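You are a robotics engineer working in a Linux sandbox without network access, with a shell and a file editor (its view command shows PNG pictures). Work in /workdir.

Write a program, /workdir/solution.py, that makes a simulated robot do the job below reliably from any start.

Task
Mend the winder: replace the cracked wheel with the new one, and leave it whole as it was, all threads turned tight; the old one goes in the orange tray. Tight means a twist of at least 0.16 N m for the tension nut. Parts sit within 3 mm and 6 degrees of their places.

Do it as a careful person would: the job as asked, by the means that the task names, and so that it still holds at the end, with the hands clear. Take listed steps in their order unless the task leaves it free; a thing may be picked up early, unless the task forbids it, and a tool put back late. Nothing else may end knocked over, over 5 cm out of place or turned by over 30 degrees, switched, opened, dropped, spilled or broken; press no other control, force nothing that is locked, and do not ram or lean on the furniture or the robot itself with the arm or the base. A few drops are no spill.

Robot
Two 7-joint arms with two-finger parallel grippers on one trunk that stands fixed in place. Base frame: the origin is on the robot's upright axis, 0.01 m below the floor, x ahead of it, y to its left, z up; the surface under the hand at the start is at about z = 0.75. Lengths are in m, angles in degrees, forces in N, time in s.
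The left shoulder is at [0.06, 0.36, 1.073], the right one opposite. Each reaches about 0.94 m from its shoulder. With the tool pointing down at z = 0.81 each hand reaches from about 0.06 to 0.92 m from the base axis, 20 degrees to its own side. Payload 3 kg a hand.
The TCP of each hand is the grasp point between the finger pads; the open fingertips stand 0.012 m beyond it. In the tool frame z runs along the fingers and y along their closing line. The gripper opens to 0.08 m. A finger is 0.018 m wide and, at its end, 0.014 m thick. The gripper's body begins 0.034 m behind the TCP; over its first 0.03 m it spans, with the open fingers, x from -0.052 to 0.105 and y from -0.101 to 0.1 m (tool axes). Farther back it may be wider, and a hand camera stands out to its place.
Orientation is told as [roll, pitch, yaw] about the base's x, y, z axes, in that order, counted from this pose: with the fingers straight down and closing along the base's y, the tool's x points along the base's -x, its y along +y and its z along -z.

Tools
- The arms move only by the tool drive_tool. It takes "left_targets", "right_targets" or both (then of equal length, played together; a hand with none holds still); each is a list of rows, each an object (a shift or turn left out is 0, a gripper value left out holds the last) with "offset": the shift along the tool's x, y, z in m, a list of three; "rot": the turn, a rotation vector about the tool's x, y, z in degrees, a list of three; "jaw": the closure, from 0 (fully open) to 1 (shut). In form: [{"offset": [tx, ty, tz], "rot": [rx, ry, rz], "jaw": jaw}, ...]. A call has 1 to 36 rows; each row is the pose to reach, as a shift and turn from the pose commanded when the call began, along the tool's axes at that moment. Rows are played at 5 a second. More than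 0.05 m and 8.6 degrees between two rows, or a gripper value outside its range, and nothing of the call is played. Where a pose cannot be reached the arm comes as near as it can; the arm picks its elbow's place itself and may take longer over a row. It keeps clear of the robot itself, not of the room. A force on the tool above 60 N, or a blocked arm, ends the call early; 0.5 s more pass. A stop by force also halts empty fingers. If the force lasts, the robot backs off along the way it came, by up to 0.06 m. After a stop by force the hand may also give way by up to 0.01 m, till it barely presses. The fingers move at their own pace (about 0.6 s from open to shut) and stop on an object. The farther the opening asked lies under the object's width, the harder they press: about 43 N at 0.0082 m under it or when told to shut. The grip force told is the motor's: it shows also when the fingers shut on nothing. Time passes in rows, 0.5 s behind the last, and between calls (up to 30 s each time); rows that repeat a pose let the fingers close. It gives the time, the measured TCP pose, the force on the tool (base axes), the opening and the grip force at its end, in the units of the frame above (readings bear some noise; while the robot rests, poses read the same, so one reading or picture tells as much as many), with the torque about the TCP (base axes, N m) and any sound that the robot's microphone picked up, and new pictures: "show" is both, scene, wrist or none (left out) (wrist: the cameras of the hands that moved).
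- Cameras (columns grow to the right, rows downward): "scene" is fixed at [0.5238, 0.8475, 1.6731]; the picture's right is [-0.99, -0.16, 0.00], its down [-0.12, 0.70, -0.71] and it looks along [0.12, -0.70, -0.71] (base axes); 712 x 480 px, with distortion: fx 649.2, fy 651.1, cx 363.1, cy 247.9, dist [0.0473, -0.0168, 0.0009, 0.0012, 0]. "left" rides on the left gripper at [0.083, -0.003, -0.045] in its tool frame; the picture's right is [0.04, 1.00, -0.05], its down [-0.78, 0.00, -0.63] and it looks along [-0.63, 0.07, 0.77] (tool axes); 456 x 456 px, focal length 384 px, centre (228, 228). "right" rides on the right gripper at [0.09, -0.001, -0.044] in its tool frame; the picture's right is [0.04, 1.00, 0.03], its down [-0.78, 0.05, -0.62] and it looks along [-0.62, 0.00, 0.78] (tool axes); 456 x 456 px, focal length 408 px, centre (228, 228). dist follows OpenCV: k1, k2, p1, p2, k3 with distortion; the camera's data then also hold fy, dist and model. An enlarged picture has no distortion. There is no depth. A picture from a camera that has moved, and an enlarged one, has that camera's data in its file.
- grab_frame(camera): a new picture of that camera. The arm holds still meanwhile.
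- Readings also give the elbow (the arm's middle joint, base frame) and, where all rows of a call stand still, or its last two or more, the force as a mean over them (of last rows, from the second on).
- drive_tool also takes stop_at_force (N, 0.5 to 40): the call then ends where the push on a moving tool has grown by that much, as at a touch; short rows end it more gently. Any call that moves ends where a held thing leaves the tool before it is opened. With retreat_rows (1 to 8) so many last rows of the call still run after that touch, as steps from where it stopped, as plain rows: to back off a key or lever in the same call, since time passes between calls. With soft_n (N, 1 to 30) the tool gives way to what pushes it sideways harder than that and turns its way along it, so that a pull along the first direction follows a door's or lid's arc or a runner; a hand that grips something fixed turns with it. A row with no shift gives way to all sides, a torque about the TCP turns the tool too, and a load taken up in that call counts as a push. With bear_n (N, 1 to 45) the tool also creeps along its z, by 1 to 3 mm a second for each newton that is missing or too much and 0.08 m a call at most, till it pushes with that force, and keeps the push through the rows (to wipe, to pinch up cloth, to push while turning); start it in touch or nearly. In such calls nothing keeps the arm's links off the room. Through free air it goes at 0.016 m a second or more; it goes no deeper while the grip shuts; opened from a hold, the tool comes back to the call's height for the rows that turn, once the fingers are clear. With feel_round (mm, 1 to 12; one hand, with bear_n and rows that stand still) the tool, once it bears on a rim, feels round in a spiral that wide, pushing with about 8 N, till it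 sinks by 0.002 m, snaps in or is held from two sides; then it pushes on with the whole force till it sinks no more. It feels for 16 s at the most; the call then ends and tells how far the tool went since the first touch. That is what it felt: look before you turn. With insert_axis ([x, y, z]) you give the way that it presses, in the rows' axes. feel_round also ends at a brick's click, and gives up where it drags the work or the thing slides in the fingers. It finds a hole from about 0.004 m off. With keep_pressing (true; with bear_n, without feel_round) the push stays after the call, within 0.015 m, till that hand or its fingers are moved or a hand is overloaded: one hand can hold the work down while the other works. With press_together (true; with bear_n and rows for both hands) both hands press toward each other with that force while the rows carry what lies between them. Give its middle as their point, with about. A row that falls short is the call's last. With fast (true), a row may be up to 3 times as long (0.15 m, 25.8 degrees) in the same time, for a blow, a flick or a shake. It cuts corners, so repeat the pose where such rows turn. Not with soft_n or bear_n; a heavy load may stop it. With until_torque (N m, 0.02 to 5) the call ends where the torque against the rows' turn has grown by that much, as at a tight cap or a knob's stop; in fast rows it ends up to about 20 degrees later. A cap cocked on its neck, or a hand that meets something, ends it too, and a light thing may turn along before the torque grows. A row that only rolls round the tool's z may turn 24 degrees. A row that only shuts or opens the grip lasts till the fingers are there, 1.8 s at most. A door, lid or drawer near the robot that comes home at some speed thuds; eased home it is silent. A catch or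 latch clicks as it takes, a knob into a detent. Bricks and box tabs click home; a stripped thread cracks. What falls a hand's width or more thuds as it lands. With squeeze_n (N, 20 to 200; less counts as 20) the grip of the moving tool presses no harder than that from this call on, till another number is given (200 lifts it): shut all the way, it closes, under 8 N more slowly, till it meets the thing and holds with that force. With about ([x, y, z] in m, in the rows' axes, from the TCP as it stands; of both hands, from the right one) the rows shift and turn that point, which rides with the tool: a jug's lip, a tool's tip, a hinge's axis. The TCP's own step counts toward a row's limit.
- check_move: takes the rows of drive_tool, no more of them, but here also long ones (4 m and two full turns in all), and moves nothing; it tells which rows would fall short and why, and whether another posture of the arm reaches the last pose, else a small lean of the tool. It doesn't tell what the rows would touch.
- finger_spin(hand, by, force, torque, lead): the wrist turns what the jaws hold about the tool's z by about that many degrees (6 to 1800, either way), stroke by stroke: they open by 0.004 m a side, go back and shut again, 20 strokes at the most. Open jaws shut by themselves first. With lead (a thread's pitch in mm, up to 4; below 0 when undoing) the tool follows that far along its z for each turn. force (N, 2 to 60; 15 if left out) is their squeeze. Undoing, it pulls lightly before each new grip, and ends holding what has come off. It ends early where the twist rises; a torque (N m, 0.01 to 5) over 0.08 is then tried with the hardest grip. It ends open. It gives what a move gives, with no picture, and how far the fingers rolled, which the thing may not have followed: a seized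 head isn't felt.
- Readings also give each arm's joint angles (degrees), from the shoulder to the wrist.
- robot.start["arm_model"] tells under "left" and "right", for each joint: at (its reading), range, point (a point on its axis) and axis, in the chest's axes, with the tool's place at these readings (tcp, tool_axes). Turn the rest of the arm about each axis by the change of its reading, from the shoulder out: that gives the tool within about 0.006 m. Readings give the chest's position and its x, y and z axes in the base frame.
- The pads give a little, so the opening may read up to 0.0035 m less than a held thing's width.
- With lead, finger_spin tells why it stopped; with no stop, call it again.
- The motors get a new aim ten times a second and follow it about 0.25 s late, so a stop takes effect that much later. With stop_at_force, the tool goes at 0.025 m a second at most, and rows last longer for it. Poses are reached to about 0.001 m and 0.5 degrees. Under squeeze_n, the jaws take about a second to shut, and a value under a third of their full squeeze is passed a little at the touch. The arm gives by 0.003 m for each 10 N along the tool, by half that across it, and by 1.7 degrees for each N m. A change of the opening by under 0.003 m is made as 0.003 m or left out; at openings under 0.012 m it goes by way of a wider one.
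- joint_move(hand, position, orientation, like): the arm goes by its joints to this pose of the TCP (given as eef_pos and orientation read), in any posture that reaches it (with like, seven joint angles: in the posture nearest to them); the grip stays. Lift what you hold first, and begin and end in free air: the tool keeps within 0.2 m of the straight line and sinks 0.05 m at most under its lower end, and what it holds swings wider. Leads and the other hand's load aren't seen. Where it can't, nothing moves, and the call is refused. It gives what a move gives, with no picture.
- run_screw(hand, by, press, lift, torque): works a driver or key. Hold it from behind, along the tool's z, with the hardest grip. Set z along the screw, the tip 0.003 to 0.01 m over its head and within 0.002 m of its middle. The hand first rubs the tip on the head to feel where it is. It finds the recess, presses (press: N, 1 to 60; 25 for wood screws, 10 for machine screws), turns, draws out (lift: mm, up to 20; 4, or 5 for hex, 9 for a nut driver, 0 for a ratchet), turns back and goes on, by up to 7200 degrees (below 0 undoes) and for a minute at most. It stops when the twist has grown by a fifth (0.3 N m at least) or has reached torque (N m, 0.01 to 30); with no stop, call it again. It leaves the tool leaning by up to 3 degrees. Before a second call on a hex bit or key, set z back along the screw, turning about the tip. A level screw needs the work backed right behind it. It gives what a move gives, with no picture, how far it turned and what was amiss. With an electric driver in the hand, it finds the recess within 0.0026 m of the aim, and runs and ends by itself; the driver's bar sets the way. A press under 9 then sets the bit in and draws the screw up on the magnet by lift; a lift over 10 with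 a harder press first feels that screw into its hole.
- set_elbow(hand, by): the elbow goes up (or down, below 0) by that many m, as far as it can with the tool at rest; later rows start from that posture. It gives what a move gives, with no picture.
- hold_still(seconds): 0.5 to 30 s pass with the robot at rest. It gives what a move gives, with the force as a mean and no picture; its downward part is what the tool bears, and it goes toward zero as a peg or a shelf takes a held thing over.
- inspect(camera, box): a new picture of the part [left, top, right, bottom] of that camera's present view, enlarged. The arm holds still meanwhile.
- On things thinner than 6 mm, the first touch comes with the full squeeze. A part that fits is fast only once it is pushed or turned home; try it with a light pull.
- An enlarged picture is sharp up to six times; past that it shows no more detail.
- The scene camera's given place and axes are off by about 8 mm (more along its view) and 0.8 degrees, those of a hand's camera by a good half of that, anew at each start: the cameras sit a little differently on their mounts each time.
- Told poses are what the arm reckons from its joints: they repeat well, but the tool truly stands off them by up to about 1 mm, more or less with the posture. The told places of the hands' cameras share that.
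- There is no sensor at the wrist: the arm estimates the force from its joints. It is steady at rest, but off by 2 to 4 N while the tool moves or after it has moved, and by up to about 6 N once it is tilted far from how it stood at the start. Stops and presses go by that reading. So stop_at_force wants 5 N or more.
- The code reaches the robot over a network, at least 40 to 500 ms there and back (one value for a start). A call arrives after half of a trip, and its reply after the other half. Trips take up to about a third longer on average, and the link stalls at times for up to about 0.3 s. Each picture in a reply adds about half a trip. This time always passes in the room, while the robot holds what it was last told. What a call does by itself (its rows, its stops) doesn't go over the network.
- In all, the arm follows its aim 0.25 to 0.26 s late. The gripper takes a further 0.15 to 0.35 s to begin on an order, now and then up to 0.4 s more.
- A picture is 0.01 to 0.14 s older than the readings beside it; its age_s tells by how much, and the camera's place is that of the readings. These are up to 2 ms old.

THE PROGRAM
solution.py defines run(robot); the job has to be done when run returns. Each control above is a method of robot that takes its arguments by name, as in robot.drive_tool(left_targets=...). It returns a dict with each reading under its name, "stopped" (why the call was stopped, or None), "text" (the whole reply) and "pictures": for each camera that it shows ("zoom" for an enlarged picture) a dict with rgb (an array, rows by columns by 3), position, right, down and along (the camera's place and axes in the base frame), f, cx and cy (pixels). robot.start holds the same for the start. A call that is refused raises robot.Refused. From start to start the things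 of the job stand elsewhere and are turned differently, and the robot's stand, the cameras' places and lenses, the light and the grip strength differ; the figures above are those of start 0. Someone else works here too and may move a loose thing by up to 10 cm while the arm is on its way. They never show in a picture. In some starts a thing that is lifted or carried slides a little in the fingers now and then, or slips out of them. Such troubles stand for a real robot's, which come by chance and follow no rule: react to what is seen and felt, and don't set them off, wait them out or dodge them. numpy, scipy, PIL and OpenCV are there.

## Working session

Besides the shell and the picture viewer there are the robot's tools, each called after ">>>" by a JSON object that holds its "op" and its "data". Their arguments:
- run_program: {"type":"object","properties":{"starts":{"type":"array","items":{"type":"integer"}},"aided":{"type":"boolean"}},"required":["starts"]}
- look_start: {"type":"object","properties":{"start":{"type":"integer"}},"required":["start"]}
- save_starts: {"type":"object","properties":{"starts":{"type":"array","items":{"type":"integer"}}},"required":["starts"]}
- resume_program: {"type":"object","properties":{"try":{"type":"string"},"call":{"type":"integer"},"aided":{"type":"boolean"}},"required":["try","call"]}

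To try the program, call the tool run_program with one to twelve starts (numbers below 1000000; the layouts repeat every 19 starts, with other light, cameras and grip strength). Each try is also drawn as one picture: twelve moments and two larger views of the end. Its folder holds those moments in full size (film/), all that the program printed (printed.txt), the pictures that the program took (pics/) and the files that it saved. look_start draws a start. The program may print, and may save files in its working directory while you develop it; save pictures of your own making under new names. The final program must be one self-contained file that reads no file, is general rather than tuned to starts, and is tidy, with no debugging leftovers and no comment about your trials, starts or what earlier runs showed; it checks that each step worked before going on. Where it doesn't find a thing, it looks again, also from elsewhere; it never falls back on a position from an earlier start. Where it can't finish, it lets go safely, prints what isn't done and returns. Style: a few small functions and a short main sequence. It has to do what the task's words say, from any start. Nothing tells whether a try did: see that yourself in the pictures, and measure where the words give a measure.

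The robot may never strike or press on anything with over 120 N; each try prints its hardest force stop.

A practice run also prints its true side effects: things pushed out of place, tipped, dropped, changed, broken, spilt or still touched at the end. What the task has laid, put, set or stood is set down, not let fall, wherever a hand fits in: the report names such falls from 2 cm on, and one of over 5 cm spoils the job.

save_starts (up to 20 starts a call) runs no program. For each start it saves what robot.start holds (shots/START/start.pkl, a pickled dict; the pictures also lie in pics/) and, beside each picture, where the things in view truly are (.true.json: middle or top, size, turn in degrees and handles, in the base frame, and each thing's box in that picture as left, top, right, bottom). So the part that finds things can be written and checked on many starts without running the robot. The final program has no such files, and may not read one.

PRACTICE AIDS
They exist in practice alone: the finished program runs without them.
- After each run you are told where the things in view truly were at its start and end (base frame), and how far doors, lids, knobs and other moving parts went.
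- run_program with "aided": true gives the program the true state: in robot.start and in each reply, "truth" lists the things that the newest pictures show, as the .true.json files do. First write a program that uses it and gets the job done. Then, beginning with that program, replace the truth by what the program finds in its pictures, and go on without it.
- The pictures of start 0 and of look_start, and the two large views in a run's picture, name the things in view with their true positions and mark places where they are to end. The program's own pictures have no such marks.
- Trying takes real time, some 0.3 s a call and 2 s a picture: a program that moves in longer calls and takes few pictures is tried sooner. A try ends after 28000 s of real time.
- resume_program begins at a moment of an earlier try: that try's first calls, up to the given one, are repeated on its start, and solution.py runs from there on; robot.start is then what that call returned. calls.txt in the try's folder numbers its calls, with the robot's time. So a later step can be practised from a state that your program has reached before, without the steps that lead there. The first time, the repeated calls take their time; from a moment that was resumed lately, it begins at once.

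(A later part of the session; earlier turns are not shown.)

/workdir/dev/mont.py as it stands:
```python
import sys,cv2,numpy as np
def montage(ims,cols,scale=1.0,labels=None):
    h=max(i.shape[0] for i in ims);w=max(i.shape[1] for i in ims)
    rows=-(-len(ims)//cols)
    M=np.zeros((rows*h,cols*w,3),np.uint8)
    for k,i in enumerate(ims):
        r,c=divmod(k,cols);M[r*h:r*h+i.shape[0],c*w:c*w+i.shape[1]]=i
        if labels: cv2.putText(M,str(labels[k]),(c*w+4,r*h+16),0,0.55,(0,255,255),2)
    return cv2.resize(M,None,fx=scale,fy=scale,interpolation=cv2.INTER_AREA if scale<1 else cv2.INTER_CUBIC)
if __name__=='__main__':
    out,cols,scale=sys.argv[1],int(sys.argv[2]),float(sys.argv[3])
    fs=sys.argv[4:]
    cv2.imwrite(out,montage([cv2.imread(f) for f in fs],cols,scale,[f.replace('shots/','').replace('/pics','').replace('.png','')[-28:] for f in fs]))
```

```bash
cd /workdir; sed -n 660,1100p dev/main.py
```

```text
        hand.twist(STROKE / 2)
        if comes_off(hand):
            return
    raise Failed("the nut does not come off")


def lift_off_spindle(bench, hand, part):
    for _ in range(3):
        if not hand.feel(at_height(hand.tcp, bench.table + HOVER), step=0.005, force=9):
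            return
    raise Failed(f"the {part.name} sticks on the spindle")


def take_off(bench, part):
    """Take a part off the spindle; returns the hand, or None if the part isn't there."""
    hand = bench.main
    bench.sight_winder()
    hand.jaws(2 * part.radius + 0.014)
    bench.hover(hand, bench.winder.place, bench.spindle_yaw())
    hand.feel(bench.spindle(part.seat + part.hold), step=0.003)
    if not hand.grip(part):
        hand.jaws(2 * part.radius + 0.014)
        part.place = bench.spindle(0)
        return None
    if part is bench.parts[0] and not comes_off(hand):
        unscrew(bench, hand, part)
    lift_off_spindle(bench, hand, part)
    return hand


def pick_up(bench, part, taker):
    """One try at a loose part, with `taker` if it reaches; returns the hand that holds it, or None."""
    obstacles = bench.obstacles(part)
    choices = [(best_grip(hand, part, part.place, obstacles, [(0, pitch)]), hand)
               for pitch in PITCHES for hand in bench.hands]
    (_, yaw, pitch), hand = max(choices, key=lambda choice: (
        choice[0].margin - 0.012 * (choice[0].pitch != 0) + 0.011 * (choice[1] is taker)))
    expected = part.place
    bench.hover(hand, expected, yaw)
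    hand.jaws(2 * part.radius + 0.012)
    top = bench.search(hand, part.name, lambda view: bench.see_part(view, part), expected).place
    part.place = top - UP * part.height
    if part is bench.parts[1] and apart(part.place, expected) > 0.007:
        part.tumbled = True
    if apart(part.place, expected) > 0.003:
        return None
    if not hand.camera_error.any():
        solved = triangulate(bench, hand, lambda view: find_part(view, part, part.place[2]),
                             top, bearing(top - hand.shoulder), HOVER + 0.02)
        if solved:
            hand.camera_error = np.append(solved[1], solved[0][2] - top[2])
        return None
    bench.hover(hand, top, yaw)
    hand.move(top + 0.06 * UP, yaw, pitch, step=0.02)
    if not still_there(hand.look(), part):
        return None
    tcp = part.place + UP * part.hold
    hand.feel(tcp, pitch, step=0.003)
    if hand.tcp[2] > tcp[2] + 0.003 or not hand.grip(part):
        hand.jaws(2 * part.radius + 0.012)
        return None
    bench.rise(hand)
    return hand


# ---------------------------------------------------------------- placing parts

def set_down(bench, hand, part, place, grip):
    """Lower the part until it rests, and let go; tells whether it rested where it should."""
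    tcp = place + UP * part.hold
    bench.hover(hand, place, grip.yaw, grip.pitch)
    hand.move(tcp + 0.03 * UP, grip.yaw, grip.pitch, step=0.02)
    hand.feel(tcp - 0.01 * UP, grip.pitch)
    if hand.tcp[2] > tcp[2] + 0.007:
        return False
    hand.jaws(2 * part.radius + 0.008)
    part.place = place
    return True


def park(bench, hand, part, taker=None):
    """Set the part on bare table, from where `taker` can pick it up."""
    pitch = 5 * round(hand.angles[1] / 5)
    for _ in range(3):
        spot, grip = bench.free_spot(part, hand, [(0, pitch)], taker or hand)
        if set_down(bench, hand, part, spot, grip):
            return True
        bench.room = np.minimum(bench.room, apart(bench.cells, spot))
    raise Failed(f"the {part.name} cannot be set down")


def stand_up(bench, hand, part):
    """Tell by two grips across each other whether the part lies on its side. If it does, take it
    round its waist with the hand leaning one way and set it down with the hand leaning the other."""
    spot, grip = bench.free_spot(part, hand, RIGHTING, hand)
    width = hand.read("width")
    if not set_down(bench, hand, part, spot, grip):
        return
    hand.jaws(2 * part.radius + 0.02)
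    hand.twist(hand.turn + 90)
    if not hand.grip(part):
        raise Slipped
    by_its_ends = (hand.read("width") - width) * np.sign(part.height - 2 * part.radius)
    part.tumbled = bool(abs(by_its_ends) > 0.001)
    if by_its_ends < -0.001:
        hand.move(hand.tcp + 0.001 * UP, grip.yaw)
    hand.jaws(2 * part.radius + 0.02)
    if part.tumbled:
        hand.move(spot + 0.05 * UP, step=0.02)
        hand.move(spot + 0.05 * UP, grip.yaw, RIGHTING[-2][1])
        hand.feel(spot + 0.017 * UP, RIGHTING[-2][1])
        if not hand.grip(part):
            raise Slipped
        set_down(bench, hand, part, spot, grip._replace(pitch=RIGHTING[-1][1]))


def lay_in_tray(bench, hand, part):
    bench.sight_tray(hand)
    place = bench.tray.place
    grip = best_grip(hand, part, place, bench.obstacles(part))
    if hand.spare_reach(place) < -0.003 or not set_down(bench, hand, part, place, grip):
        return False
    bench.rise(hand)
    return any(outside(bench.tray, c.place) < -part.radius for c in find_part(hand.look(), part, place[2]))


def lower_on_spindle(bench, hand, part, yaw, enough):
    """Slide the held part down the spindle; tells whether it sank below the height `enough`."""
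    low, enough = bench.spindle(part.seat + part.hold - 0.004), bench.table + enough + part.hold
    bench.hover(hand, low, yaw)
    hand.feel(low)
    for _ in range(2):
        if hand.tcp[2] > enough and apart(hand.tcp, low) < 0.006:
            hand.drive([{}] * 3, bear_n=5, feel_round=5)
            hand.move(hand.tcp + 0.001 * UP)
            hand.feel(at_height(hand.tcp, low[2]))
    if hand.tcp[2] > enough or apart(hand.tcp, low) > 0.008:
        lift_off_spindle(bench, hand, part)
        return False
    return True


def fit(bench, hand, part):
    """Seat a wheel, the disc or the spring; a second grip across centres the roomy spring."""
    bench.sight_winder()
    if not lower_on_spindle(bench, hand, part, bench.spindle_yaw(), part.seat + 0.005):
        part.tumbled = part is bench.parts[1]
        return False
    hand.jaws(2 * part.radius + 0.014)
    part.place = None
    if part is bench.parts[1]:
        for yaw in (bench.spindle_yaw() - 90 * hand.side, bench.spindle_yaw()):
            hand.move(bench.spindle(part.seat + part.hold), yaw)
            seated = hand.grip(part)
            hand.jaws(2 * part.radius + 0.014)
            if not seated:
                return False
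    bench.rise(hand)
    return True


def tighten(hand, nut, idle):
    """Turn the nut on by small steps, reading the torque at rest; tells whether it came tight."""
    hand.grip(nut, squeeze=200)
    hand.press()
    torques = [0] * 16
    for step in range(40):
        hand.twist(hand.turn - 2)
        torques.append(hand.read("moment")[2] - idle)
        if any(np.mean(torques[-n:]) > TIGHT + TORQUE_NOISE / np.sqrt(n) for n in (4, 16)):
            return True
        if step > 8 and np.mean(torques[-6:]) < 0.4 * TIGHT:
            break
    return False


def screw_on(bench, hand, nut):
    """Start the nut on its thread, run it down until it binds, tighten it and feel for its top."""
    bench.sight_winder()
    yaw = max(bench.spindle_yaw(), hand.middle_yaw(bench.winder.place))
    if not lower_on_spindle(bench, hand, nut, yaw, SPINDLE_TIP * bench.scale - 0.001):
        return False
    idle = []
    for stroke in range(40):
        hand.press()
        bound = hand.twist(-STROKE / 2, step=5, until_torque=1.75 * TIGHT)
        if stroke == 0 and comes_off(hand):
            lift_off_spindle(bench, hand, nut)
            return False
        nut.place = None
        idle.append(regrip(bench, hand, nut, nut.seat + 0.002, STROKE / 2))
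        if bound and tighten(hand, nut, np.mean(idle)):
            break
    else:
        raise Failed("the nut does not come tight")
    top = bench.spindle(nut.seat + nut.height + FINGERTIP)
    hand.jaws(2 * nut.radius + 0.01)
    bench.rise(hand)
    hand.jaws(nut.radius)
    hand.feel(top - 0.003 * UP)
    return abs(hand.tcp[2] - top[2]) < 0.0025


# ---------------------------------------------------------------- the job

def bring(bench, part, deliver):
    """Take a part from wherever it is and deliver it. It goes by way of the table if it has to
    change hands or grip, and is looked for and fetched again if it slips."""
    for _ in range(24):
        taker = bench.main
        if deliver is lay_in_tray and taker.spare_reach(bench.tray.place) < 0:
            taker = max(bench.hands, key=lambda hand: hand.spare_reach(bench.tray.place))
        try:
            hand = take_off(bench, part) if part.place is None else pick_up(bench, part, taker)
            if hand is taker and abs(hand.angles[1]) < 4:
                if part.tumbled:
                    stand_up(bench, hand, part)
                elif deliver(bench, hand, part):
                    return
            if hand and hand.load:
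                park(bench, hand, part, taker)
        except Slipped:
            hand = min(bench.hands, key=lambda hand: hand.tcp[2])
            hand.jaws(2 * part.radius + 0.012)
            on_spindle = apart(hand.tcp, bench.winder.place) < 0.06
            part.place = None if on_spindle else at_height(hand.tcp, bench.table)
            part.tumbled |= part is bench.parts[1]
    raise Failed(f"the {part.name} could not be brought to its place")


def let_go(bench):
    """Set down whatever is still held and take both hands away."""
    for hand in sorted(bench.hands, key=lambda hand: hand.tcp[2]):
        if hand.load and hand.tcp[2] > bench.table + HOVER - 0.01:
            park(bench, hand, hand.load)
        hand.jaws(min(hand.read("width") + 0.01, 0.08))
        bench.withdraw(hand)


def run(robot):
    bench = Bench(robot)
    steps = [("take off the nut", 0, park), ("take off the spring", 1, park),
             ("take off the disc", 2, park), ("put the cracked wheel in the tray", 3, lay_in_tray),
             ("fit the new wheel", 4, fit), ("refit the disc", 2, fit),
             ("refit the spring", 1, fit), ("screw the nut tight", 0, screw_on)]
    try:
        explore(bench)
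        while steps:
            _, index, deliver = steps[0]
            bring(bench, bench.parts[index], deliver)
            steps.pop(0)
    except (Failed, robot.Refused) as trouble:
        print(f"Stopped: {trouble}. Not done: {', '.join(step[0] for step in steps)}.")
    try:
        let_go(bench)
    except (Failed, Slipped, robot.Refused) as trouble:
        print(f"The hands could not be cleared: {trouble}")
```

```bash
cd /workdir; cat dev/harness.py; echo ------; cat dev/mk.sh; echo ------; cat dev/pv.py; echo -----; cat dev/t7.py; echo -----; cat dev/sm.py; echo ----; cat dev/lg.py; echo ----; cat dev/ed.py; echo ---; cat dev/exh.py; cat dev/ex.sh dev/exl.sh; cat dev/e2.py; ls; ls runs | tail -30
```

```text
# ======== dev harness (not part of the final program)
import time as _time, sys as _sys, traceback as _tb
_run=run
def run(robot):
    L=open('log.txt','w'); np.set_printoptions(precision=4,suppress=True,linewidth=200); G=_run.__globals__; st={'t':0,'d':0,'n':0,'truth':{},'b':None}
    def log(*a): print('%5.1f #%d'%(st['t'],st['n']),' '*st['d'],*a,file=L,flush=True)
    def short(x):
        if isinstance(x,Hand): return x.name
        if isinstance(x,Part): return x.name.split()[-1]+('' if x.place is None else str(x.place))
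        if isinstance(x,(Bench,View)): return ''
        if callable(x): return x.__name__
        if isinstance(x,np.ndarray): return str(x) if x.size<7 else ''
        if isinstance(x,(float,np.floating)): return '%.4g'%x
        if isinstance(x,(tuple,list)): return '('+' '.join(short(i) for i in x[:6])+')'
        return str(x)
    def wrap(o,n):
        f=o[n] if isinstance(o,dict) else getattr(o,n)
        def g(*a,**k):
            if isinstance(a[0],Bench): st['b']=a[0]
            log('>',n,*map(short,a)); st['d']+=1
            try: r=f(*a,**k)
            except Exception as e: st['d']-=1; log('!',n,repr(e)); raise
            st['d']-=1; log('<',n,short(r)[:200]); return r
        g.__name__=n
        if isinstance(o,dict): o[n]=g
        else: setattr(o,n,g)
    for n in 'explore triangulate nearest_sighting choose_hand touch_table comes_off unscrew take_off pick_up set_down park lay_in_tray lower_on_spindle fit screw_on bring let_go stand_up tighten'.split():
        if n in G: wrap(G,n)
    for n in 'search free_spot'.split(): wrap(Bench,n)
    class R:
        start=robot.start; Refused=robot.Refused
        def __getattr__(s,n):
            def f(**k):
                r=getattr(robot,n)(**k); st['n']+=1; st['t']=r.get('t',st['t'])
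                if st['t']>1300+robot.start.get('t',0): raise RuntimeError('dev time limit')
                if n=='drive_tool':
                    h='left' if 'left_targets' in k else 'right'; b=st['b']; p=np.array(r[h+'_eef_pos'])
                    ex=[l[:150] for l in r['text'].split('\n') if not l.startswith(('t:','left_','right_','chest','right joints','left joints','stops so'))]
                    ex=['TOUCH' if 'changed by as much' in l else 'TORQUE' if 'torque grew' in l else l for l in ex]
                    log('  .',h[0],len(k[h+'_targets']),' '.join('%s=%s'%(a[:5],v) for a,v in k.items() if 'targets' not in a),'%.4f %.4f h%.4f'%(p[0],p[1],p[2]-(b.table if b else 0)),r[h+'_orientation'],'F',r[h+'_force'],'Mz',r[h+'_moment'][2],'w',r[h+'_width'],r[h+'_finger_force'],*ex)
                for t in r.get('truth') or []:
                    if 'centre' in t and any(w in t['name'] for w in('wheel','tension','pressure','winder','tray','leaflet')):
                        o=st['truth'].get(t['name']); v=(t['centre'],t['yaw'],t['tilt'])
                        if o is None or np.linalg.norm(np.subtract(o[0],v[0]))>0.0009 or abs(o[1]-v[1])>1.5 or o[2]!=v[2]: log('  TRUE',t['name'],*v,t['foot_top_z']); st['truth'][t['name']]=v
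                return r
            return f
    t0=_time.process_time()
    try: _run(R())
    except Exception: _tb.print_exc(file=L); raise
    finally:
        b=st['b']; log('END cpu %.0f'%(_time.process_time()-t0),'table',short(b.table),'scale',short(b.scale),[h.camera_error for h in b.hands],short(b.winder))
        import pickle; pickle.dump(dict(table=b.table,scale=b.scale,cells=b.cells,room=b.room,clutter=b.clutter,winder=b.winder and tuple(b.winder),tray=b.tray and tuple(b.tray),err={h.name:h.camera_error for h in b.hands}),open('state.pkl','wb'))
------
cd /workdir; cat dev/main.py dev/harness.py > solution.py; python -c "import solution"
------
import json,sys,pickle,glob,numpy as np
sys.path.insert(0,'/workdir/dev')
from PIL import Image
import main as M
def view(png,err=None):
    j=json.load(open(png[:-4]+'.json')); 
    pic=dict(j); pic['rgb']=np.array(Image.open(png).convert('RGB'))
    # tool axes guessed from the camera's
    r,d,a=(np.array(j[k]) for k in('right','down','along'))
    y=r; z=-0.625*d+0.78*a; x=np.cross(y,z); T=np.array([x,y,z]).T
    return M.View(pic,T,np.zeros(3) if err is None else err)
def state(run): return pickle.load(open(f'/workdir/runs/{run}/state.pkl','rb'))
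import re,os
def looks(run):
    """(png, hand, call, truth dict) for each picture of an aided run"""
    d=f'/workdir/runs/{run}'
    calls=[int(l.split()[0]) for l in open(d+'/calls.txt') if 'grab_frame' in l or 'inspect' in l]
    pics=sorted((p for p in glob.glob(d+'/pics/*.png') if '/000_' not in p),key=lambda p:int(os.path.basename(p).split('_')[0]))
    ev=[]
    for l in open(d+'/log.txt'):
        m=re.match(r'\s*[\d.]+ #(\d+)\s+TRUE (.*?) (\[.*?\]) (\S+) (\S+)',l)
        if m: ev.append((int(m[1]),m[2],np.array(eval(m[3])),float(m[4]),float(m[5])))
    out=[]
    for c,p in zip(calls,pics):
        out.append((p,'left' if 'left' in os.path.basename(p) else 'right',c,{n:(x,y,t) for k,n,x,y,t in ev if k<=c}))
    return out
-----
import sys; sys.path.insert(0,'/workdir/dev')
from pv import *
from data import save
def springs(pats=('015','019','022')):
    S=[]
    for d in sum((sorted(glob.glob(f'/workdir/runs/{a}_start*')) for a in pats),[]):
        run=d.split('/')[-1]; s=state(run)
        for p,h,c,T in looks(run):
            if 'tension spring' not in T: continue
            x,yaw,tilt=T['tension spring']
            if x[2]>s['table']+0.065: continue
            v=view(p,s['err'][h]); l=v.axes@(x-v.eye)
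            if l[2]<0.27 and abs(l[0]/l[2])<0.2 and abs(l[1]/l[2])<0.3: S.append((run,c,v,x,yaw,tilt,s))
    return S
if __name__=='__main__':
    S=springs(); ly=[a for a in S if 45<a[5]<135]; up=[a for a in S if not 45<a[5]<135]; print(len(ly),len(up))
    ims=[];lab=[]
    for run,c,v,x,yaw,tilt,s in ly[:6]+[a for a in ly if '022' in a[0]][:14]+up[::3][:20]:
        st=np.linspace(-.02,.02,150); ims.append(v.colours(x+M.grid(st,st,0))[0]**.6*9); lab.append('%s %d'%(run[9:],yaw))
    save(ims,10,1,lab)
-----
"""one line per run: end state, events"""
import sys,glob,re,os,numpy as np
for d in sorted(glob.glob(f'/workdir/runs/{sys.argv[1]}_start*'),key=lambda d:(d.split('/')[-1][:3],int(d.split('start')[1]))):
    L=open(d+'/log.txt').read().split('\n')
    wy=[float(l.split('] ')[1].split()[0]) for l in L if 'TRUE bobbin' in l]
    ev=[]
    for i,l in enumerate(L):
        t=l.split('#')[0].strip()
        m=re.search(r'! (\w+) (\w+)',l)
        if m and '! ' not in L[i-1]: ev.append(f'{t}:{m[2]}@{m[1]}')
        m=re.search(r'< (fit|screw_on|set_down|lay_in_tray|tighten|take_off|triangulate) (False|None)',l)
        if m: ev.append(f'{t}:{m[1]}X')
        if 'feel_=' in l: ev.append(f'{t}:spiral')
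        if '> stand_up' in l: ev.append(f'{t}:stand_up')
    tq=[]
    for i,l in enumerate(L):
        if '< tighten True' in l: tq=[re.search(r'Mz (\S+)',x)[1] for x in L[:i] if ' Mz ' in x][-4:]
    print(d.split('/')[-1],[l for l in L if 'END' in l][0].split('table')[0].strip(),'picks',sum('> pick_up' in l for l in L),'dyaw',wy and (wy[-1]-wy[0]+180)%360-180,'tq',*tq,'|',*ev[:12],open(d+'/printed.txt').read().strip()[:150] if os.path.exists(d+'/printed.txt') else '')
----
import sys,re
run,a,b=sys.argv[1],float(sys.argv[2]),float(sys.argv[3]); mode=sys.argv[4] if len(sys.argv)>4 else ''
for l in open(f'/workdir/runs/{run}/log.txt'):
    m=re.match(r'\s*([\d.]+) #',l)
    if m and not a<=float(m[1])<=b: continue
    if 'q' in mode and re.search(r' \. [lr] ',l): continue
    if 't' not in mode and 'TRUE' in l: continue
    if 'comes_off' in l and 'True' not in l or '> search' in l or '> free_spot' in l: continue
    l=re.sub(r' +',' ',l.rstrip()).replace(', ',',').replace('squee=','sq').replace('stop_=','st')
    print(l[:190])
----
class Ed:
    def __init__(s): s.s=open('/workdir/dev/main.py').read()
    def sub(s,a,b,new):
        i=s.s.index(a); j=s.s.index(b,i) if b else len(s.s); s.s=s.s[:i]+new+s.s[j:]
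    def rep(s,a,new):
        assert s.s.count(a)==1,(s.s.count(a),a); s.s=s.s.replace(a,new)
    def save(s): open('/workdir/dev/main.py','w').write(s.s)
---

np.set_printoptions(precision=4,suppress=True,linewidth=200)
def tr(h,name):
    for t in h.reply.get('truth') or []:
        if name in t['name'] and 'centre' in t: return t
def show(h,tag,names=('tension nut','winder')):
    ts=[tr(h,n) for n in names]
    print(tag,'z%.4f'%h.tcp[2],'yaw%.1f'%h.angles[2],'F',h.read('force'),'Mz',h.read('moment')[2],'w',h.read('width'),h.read('finger_force'),*[(t['centre'][2],t['yaw'],t['tilt']) for t in ts if t],(h.reply.get('stopped') or '')[:40])
def restore(robot,run):
    import pickle
    s=pickle.load(open(f'/workdir/runs/{run}/state.pkl','rb')); b=Bench(robot)
    for k in 'table scale cells room clutter'.split(): setattr(b,k,s[k])
    b.winder=Box(*s['winder']); b.tray=Box(*s['tray']); b.parts=make_parts(b.scale); b.main=choose_hand(b)
    for h in b.hands: h.camera_error=s['err'][h.name]
    return b
cd /workdir; cat dev/main.py dev/exh.py $1 > solution.py; python -c "import solution"
cd /workdir; cat dev/main.py dev/exh.py $1 dev/harness.py > solution.py; python -c "import solution"
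def run(robot):
    b=restore(robot,'015_start17'); h=b.main; sp=b.parts[1]
    b.parts[0].place=np.array([.691,-.191,b.table]); b.parts[3].place=b.tray.place
    h.load=sp; sp.tumbled=True; sp.place=np.array([.76,-.26,b.table])
    stand_up(b,h,sp)
    bring(b,sp,fit)
    bring(b,b.parts[0],screw_on)
    let_go(b)
dev
pics
runs
shots
solution.py
start0
014_start17
014_start4
015_start17
015_start4
015_start5
016_start5
017_start5
018_start5
019_start0
019_start1
019_start2
019_start3
019_start6
019_start7
019_start8
019_start9
020_start17
021_start17
022_start10
022_start11
022_start12
022_start13
022_start14
022_start15
022_start16
022_start18
022_start19
022_start21
022_start27
022_start39
```

```bash
cd /workdir; rm -rf dev/__pycache__; time python dev/t7.py; sed -n 1,40p dev/data.py
```

```text
56 67
import glob,pickle,numpy as np,cv2,sys
sys.path.insert(0,'/workdir/dev')
from mont import montage
def load():
    D={}
    for f in glob.glob('/workdir/runs/01[23]_start*/data.pkl'):
        D[int(f.split('start')[1].split('/')[0])]=pickle.load(open(f,'rb'))
    return dict(sorted(D.items()))
def save(ims,cols,scale=1,labels=None,name='m'):
    cv2.imwrite(f'/workdir/dev/{name}.png',montage([np.ascontiguousarray(np.clip(i,0,255).astype(np.uint8)[...,::-1]) for i in ims],cols,scale,labels))
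real	0m5.812s
user	0m4.507s
sys	0m0.501s
```

View /workdir/dev/m.png

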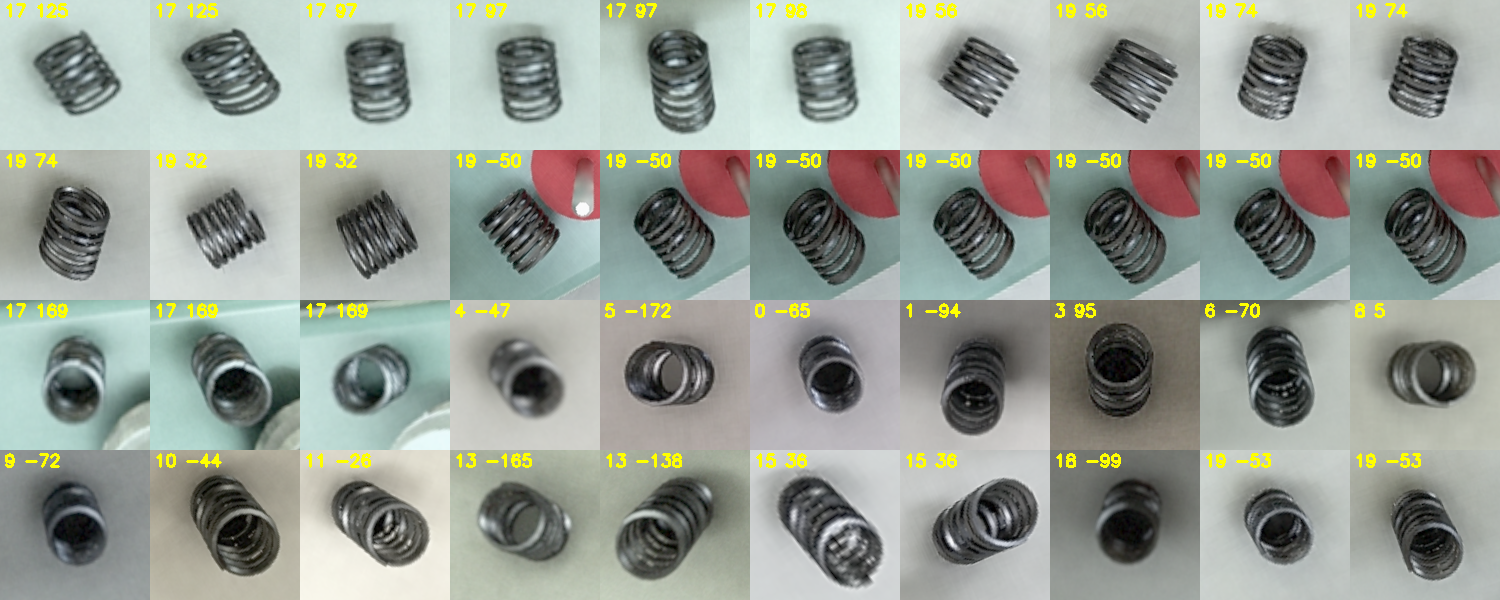

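```bash
cd /workdir; python dev/sm.py 022 | cut -c1-330; grep -n "> pick_up" runs/022_start19/log.txt | cut -c1-120 | sed -n 8,30p
```

```text
022_start10 861.8 #359  END cpu 10 picks 9 dyaw 0.0 tq -0.08 0.0 0.61 0.67 | 475.5:spiral 515.6:spiral 
022_start11 779.8 #386  END cpu 10 picks 10 dyaw 3.0 tq -0.02 -0.01 0.75 1.48 | 537.8:spiral 
022_start12 735.4 #333  END cpu 9 picks 5 dyaw 0.0 tq 0.04 0.14 0.47 0.4 | 364.2:spiral 569.0:tightenX 
022_start13 493.9 #281  END cpu 12 picks 26 dyaw 0.0 tq | 244.9:Slipped@set_down 261.6:stand_up 487.3:Failed@bring Stopped: the new wheel could not be brought to its place. Not done: fit the new wheel, refit the disc, refit the spring, screw the nut tight.
022_start14 705.4 #384  END cpu 9 picks 5 dyaw -1.0 tq 0.09 0.1 0.49 0.88 | 557.9:tightenX 590.2:tightenX 658.1:tightenX 
022_start15 674.9 #349  END cpu 10 picks 9 dyaw 0.0 tq 0.3 0.26 0.31 0.49 | 366.4:spiral 403.9:spiral 483.6:spiral 
022_start16 926.0 #459  END cpu 10 picks 7 dyaw -2.0 tq 0.07 0.15 0.45 0.49 | 471.2:spiral 478.7:spiral 483.3:screw_onX 530.6:spiral 548.2:spiral 554.3:screw_onX 654.2:tightenX 687.7:tightenX 724.9:tightenX 754.5:tightenX 
022_start18 763.5 #409  END cpu 9 picks 7 dyaw 0.0 tq -0.05 0.19 0.58 0.83 | 329.0:spiral 347.8:Slipped@pick_up 382.6:spiral 463.6:spiral 577.3:tightenX 668.3:tightenX 688.6:tightenX 730.1:tightenX 
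022_start19 794.8 #507  END cpu 15 picks 31 dyaw -2.0 tq | 397.1:spiral 468.7:stand_up 501.0:Slipped@fit 523.2:stand_up 550.5:Slipped@stand_up 569.8:stand_up 623.7:spiral 633.1:fitX 648.2:take_offX 787.4:Failed@bring Stopped: the tension spring could not be brought to its place. Not done: refit the spring, screw the nut tight.
022_start21 745.0 #315  END cpu 9 picks 6 dyaw 0.0 tq -0.01 0.15 0.24 0.39 | 407.1:spiral 
022_start27 651.3 #315  END cpu 9 picks 7 dyaw -7.0 tq 0.0 0.44 0.6 0.7 | 339.7:spiral 374.3:spiral 458.0:spiral 
022_start39 918.5 #443  END cpu 10 picks 7 dyaw 0.0 tq 0.27 0.78 0.84 1.1 | 441.6:spiral 477.6:spiral 561.9:spiral 581.9:spiral 610.4:tightenX 633.4:tightenX 761.4:tightenX 826.7:tightenX 877.2:tightenX 
421:402.2 #229   > pick_up  disc[ 0.532  -0.198   0.7493] right
451:430.8 #245   > pick_up  spring[ 0.604  -0.19    0.7493] right
463:444.1 #254   > pick_up  spring[ 0.6036 -0.1897  0.7493] right
472:453.1 #262   > pick_up  spring[ 0.5109 -0.1659  0.7493] right
503:483.2 #279   > pick_up  spring[ 0.54   -0.214   0.7493] right
523:502.1 #291   > pick_up  spring[ 0.6051 -0.0988  0.7493] right
531:509.1 #298   > pick_up  spring[ 0.5562 -0.1741  0.7493] right
573:551.6 #321   > pick_up  spring[ 0.5406 -0.2137  0.7493] right
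580:556.8 #325   > pick_up  spring[ 0.5583 -0.2366  0.7493] right
613:584.6 #342   > pick_up  spring[ 0.54   -0.214   0.7493] right
688:648.2 #373   > pick_up  spring[ 0.6572 -0.0453  0.7493] right
696:654.8 #379   > pick_up  spring[0.6486 0.0012 0.7914] right
707:666.4 #389   > pick_up  spring[0.6479 0.0007 0.7914] right
718:675.7 #398   > pick_up  spring[0.6481 0.     0.7914] right
732:687.2 #409   > pick_up  spring[0.6482 0.0003 0.7914] right
745:698.6 #420   > pick_up  spring[0.6481 0.0004 0.7914] right
756:708.1 #429   > pick_up  spring[ 0.6481 -0.      0.7914] right
767:717.4 #438   > pick_up  spring[ 0.6484 -0.0001  0.7914] right
776:725.7 #446   > pick_up  spring[ 0.6501 -0.0031  0.7914] right
783:732.5 #451   > pick_up  spring[0.6491 0.0019 0.7914] right
794:744.0 #461   > pick_up  spring[0.648  0.0007 0.7914] right
807:755.3 #472   > pick_up  spring[0.6483 0.0009 0.7914] right
818:764.6 #481   > pick_up  spring[0.6485 0.0006 0.7914] right
```

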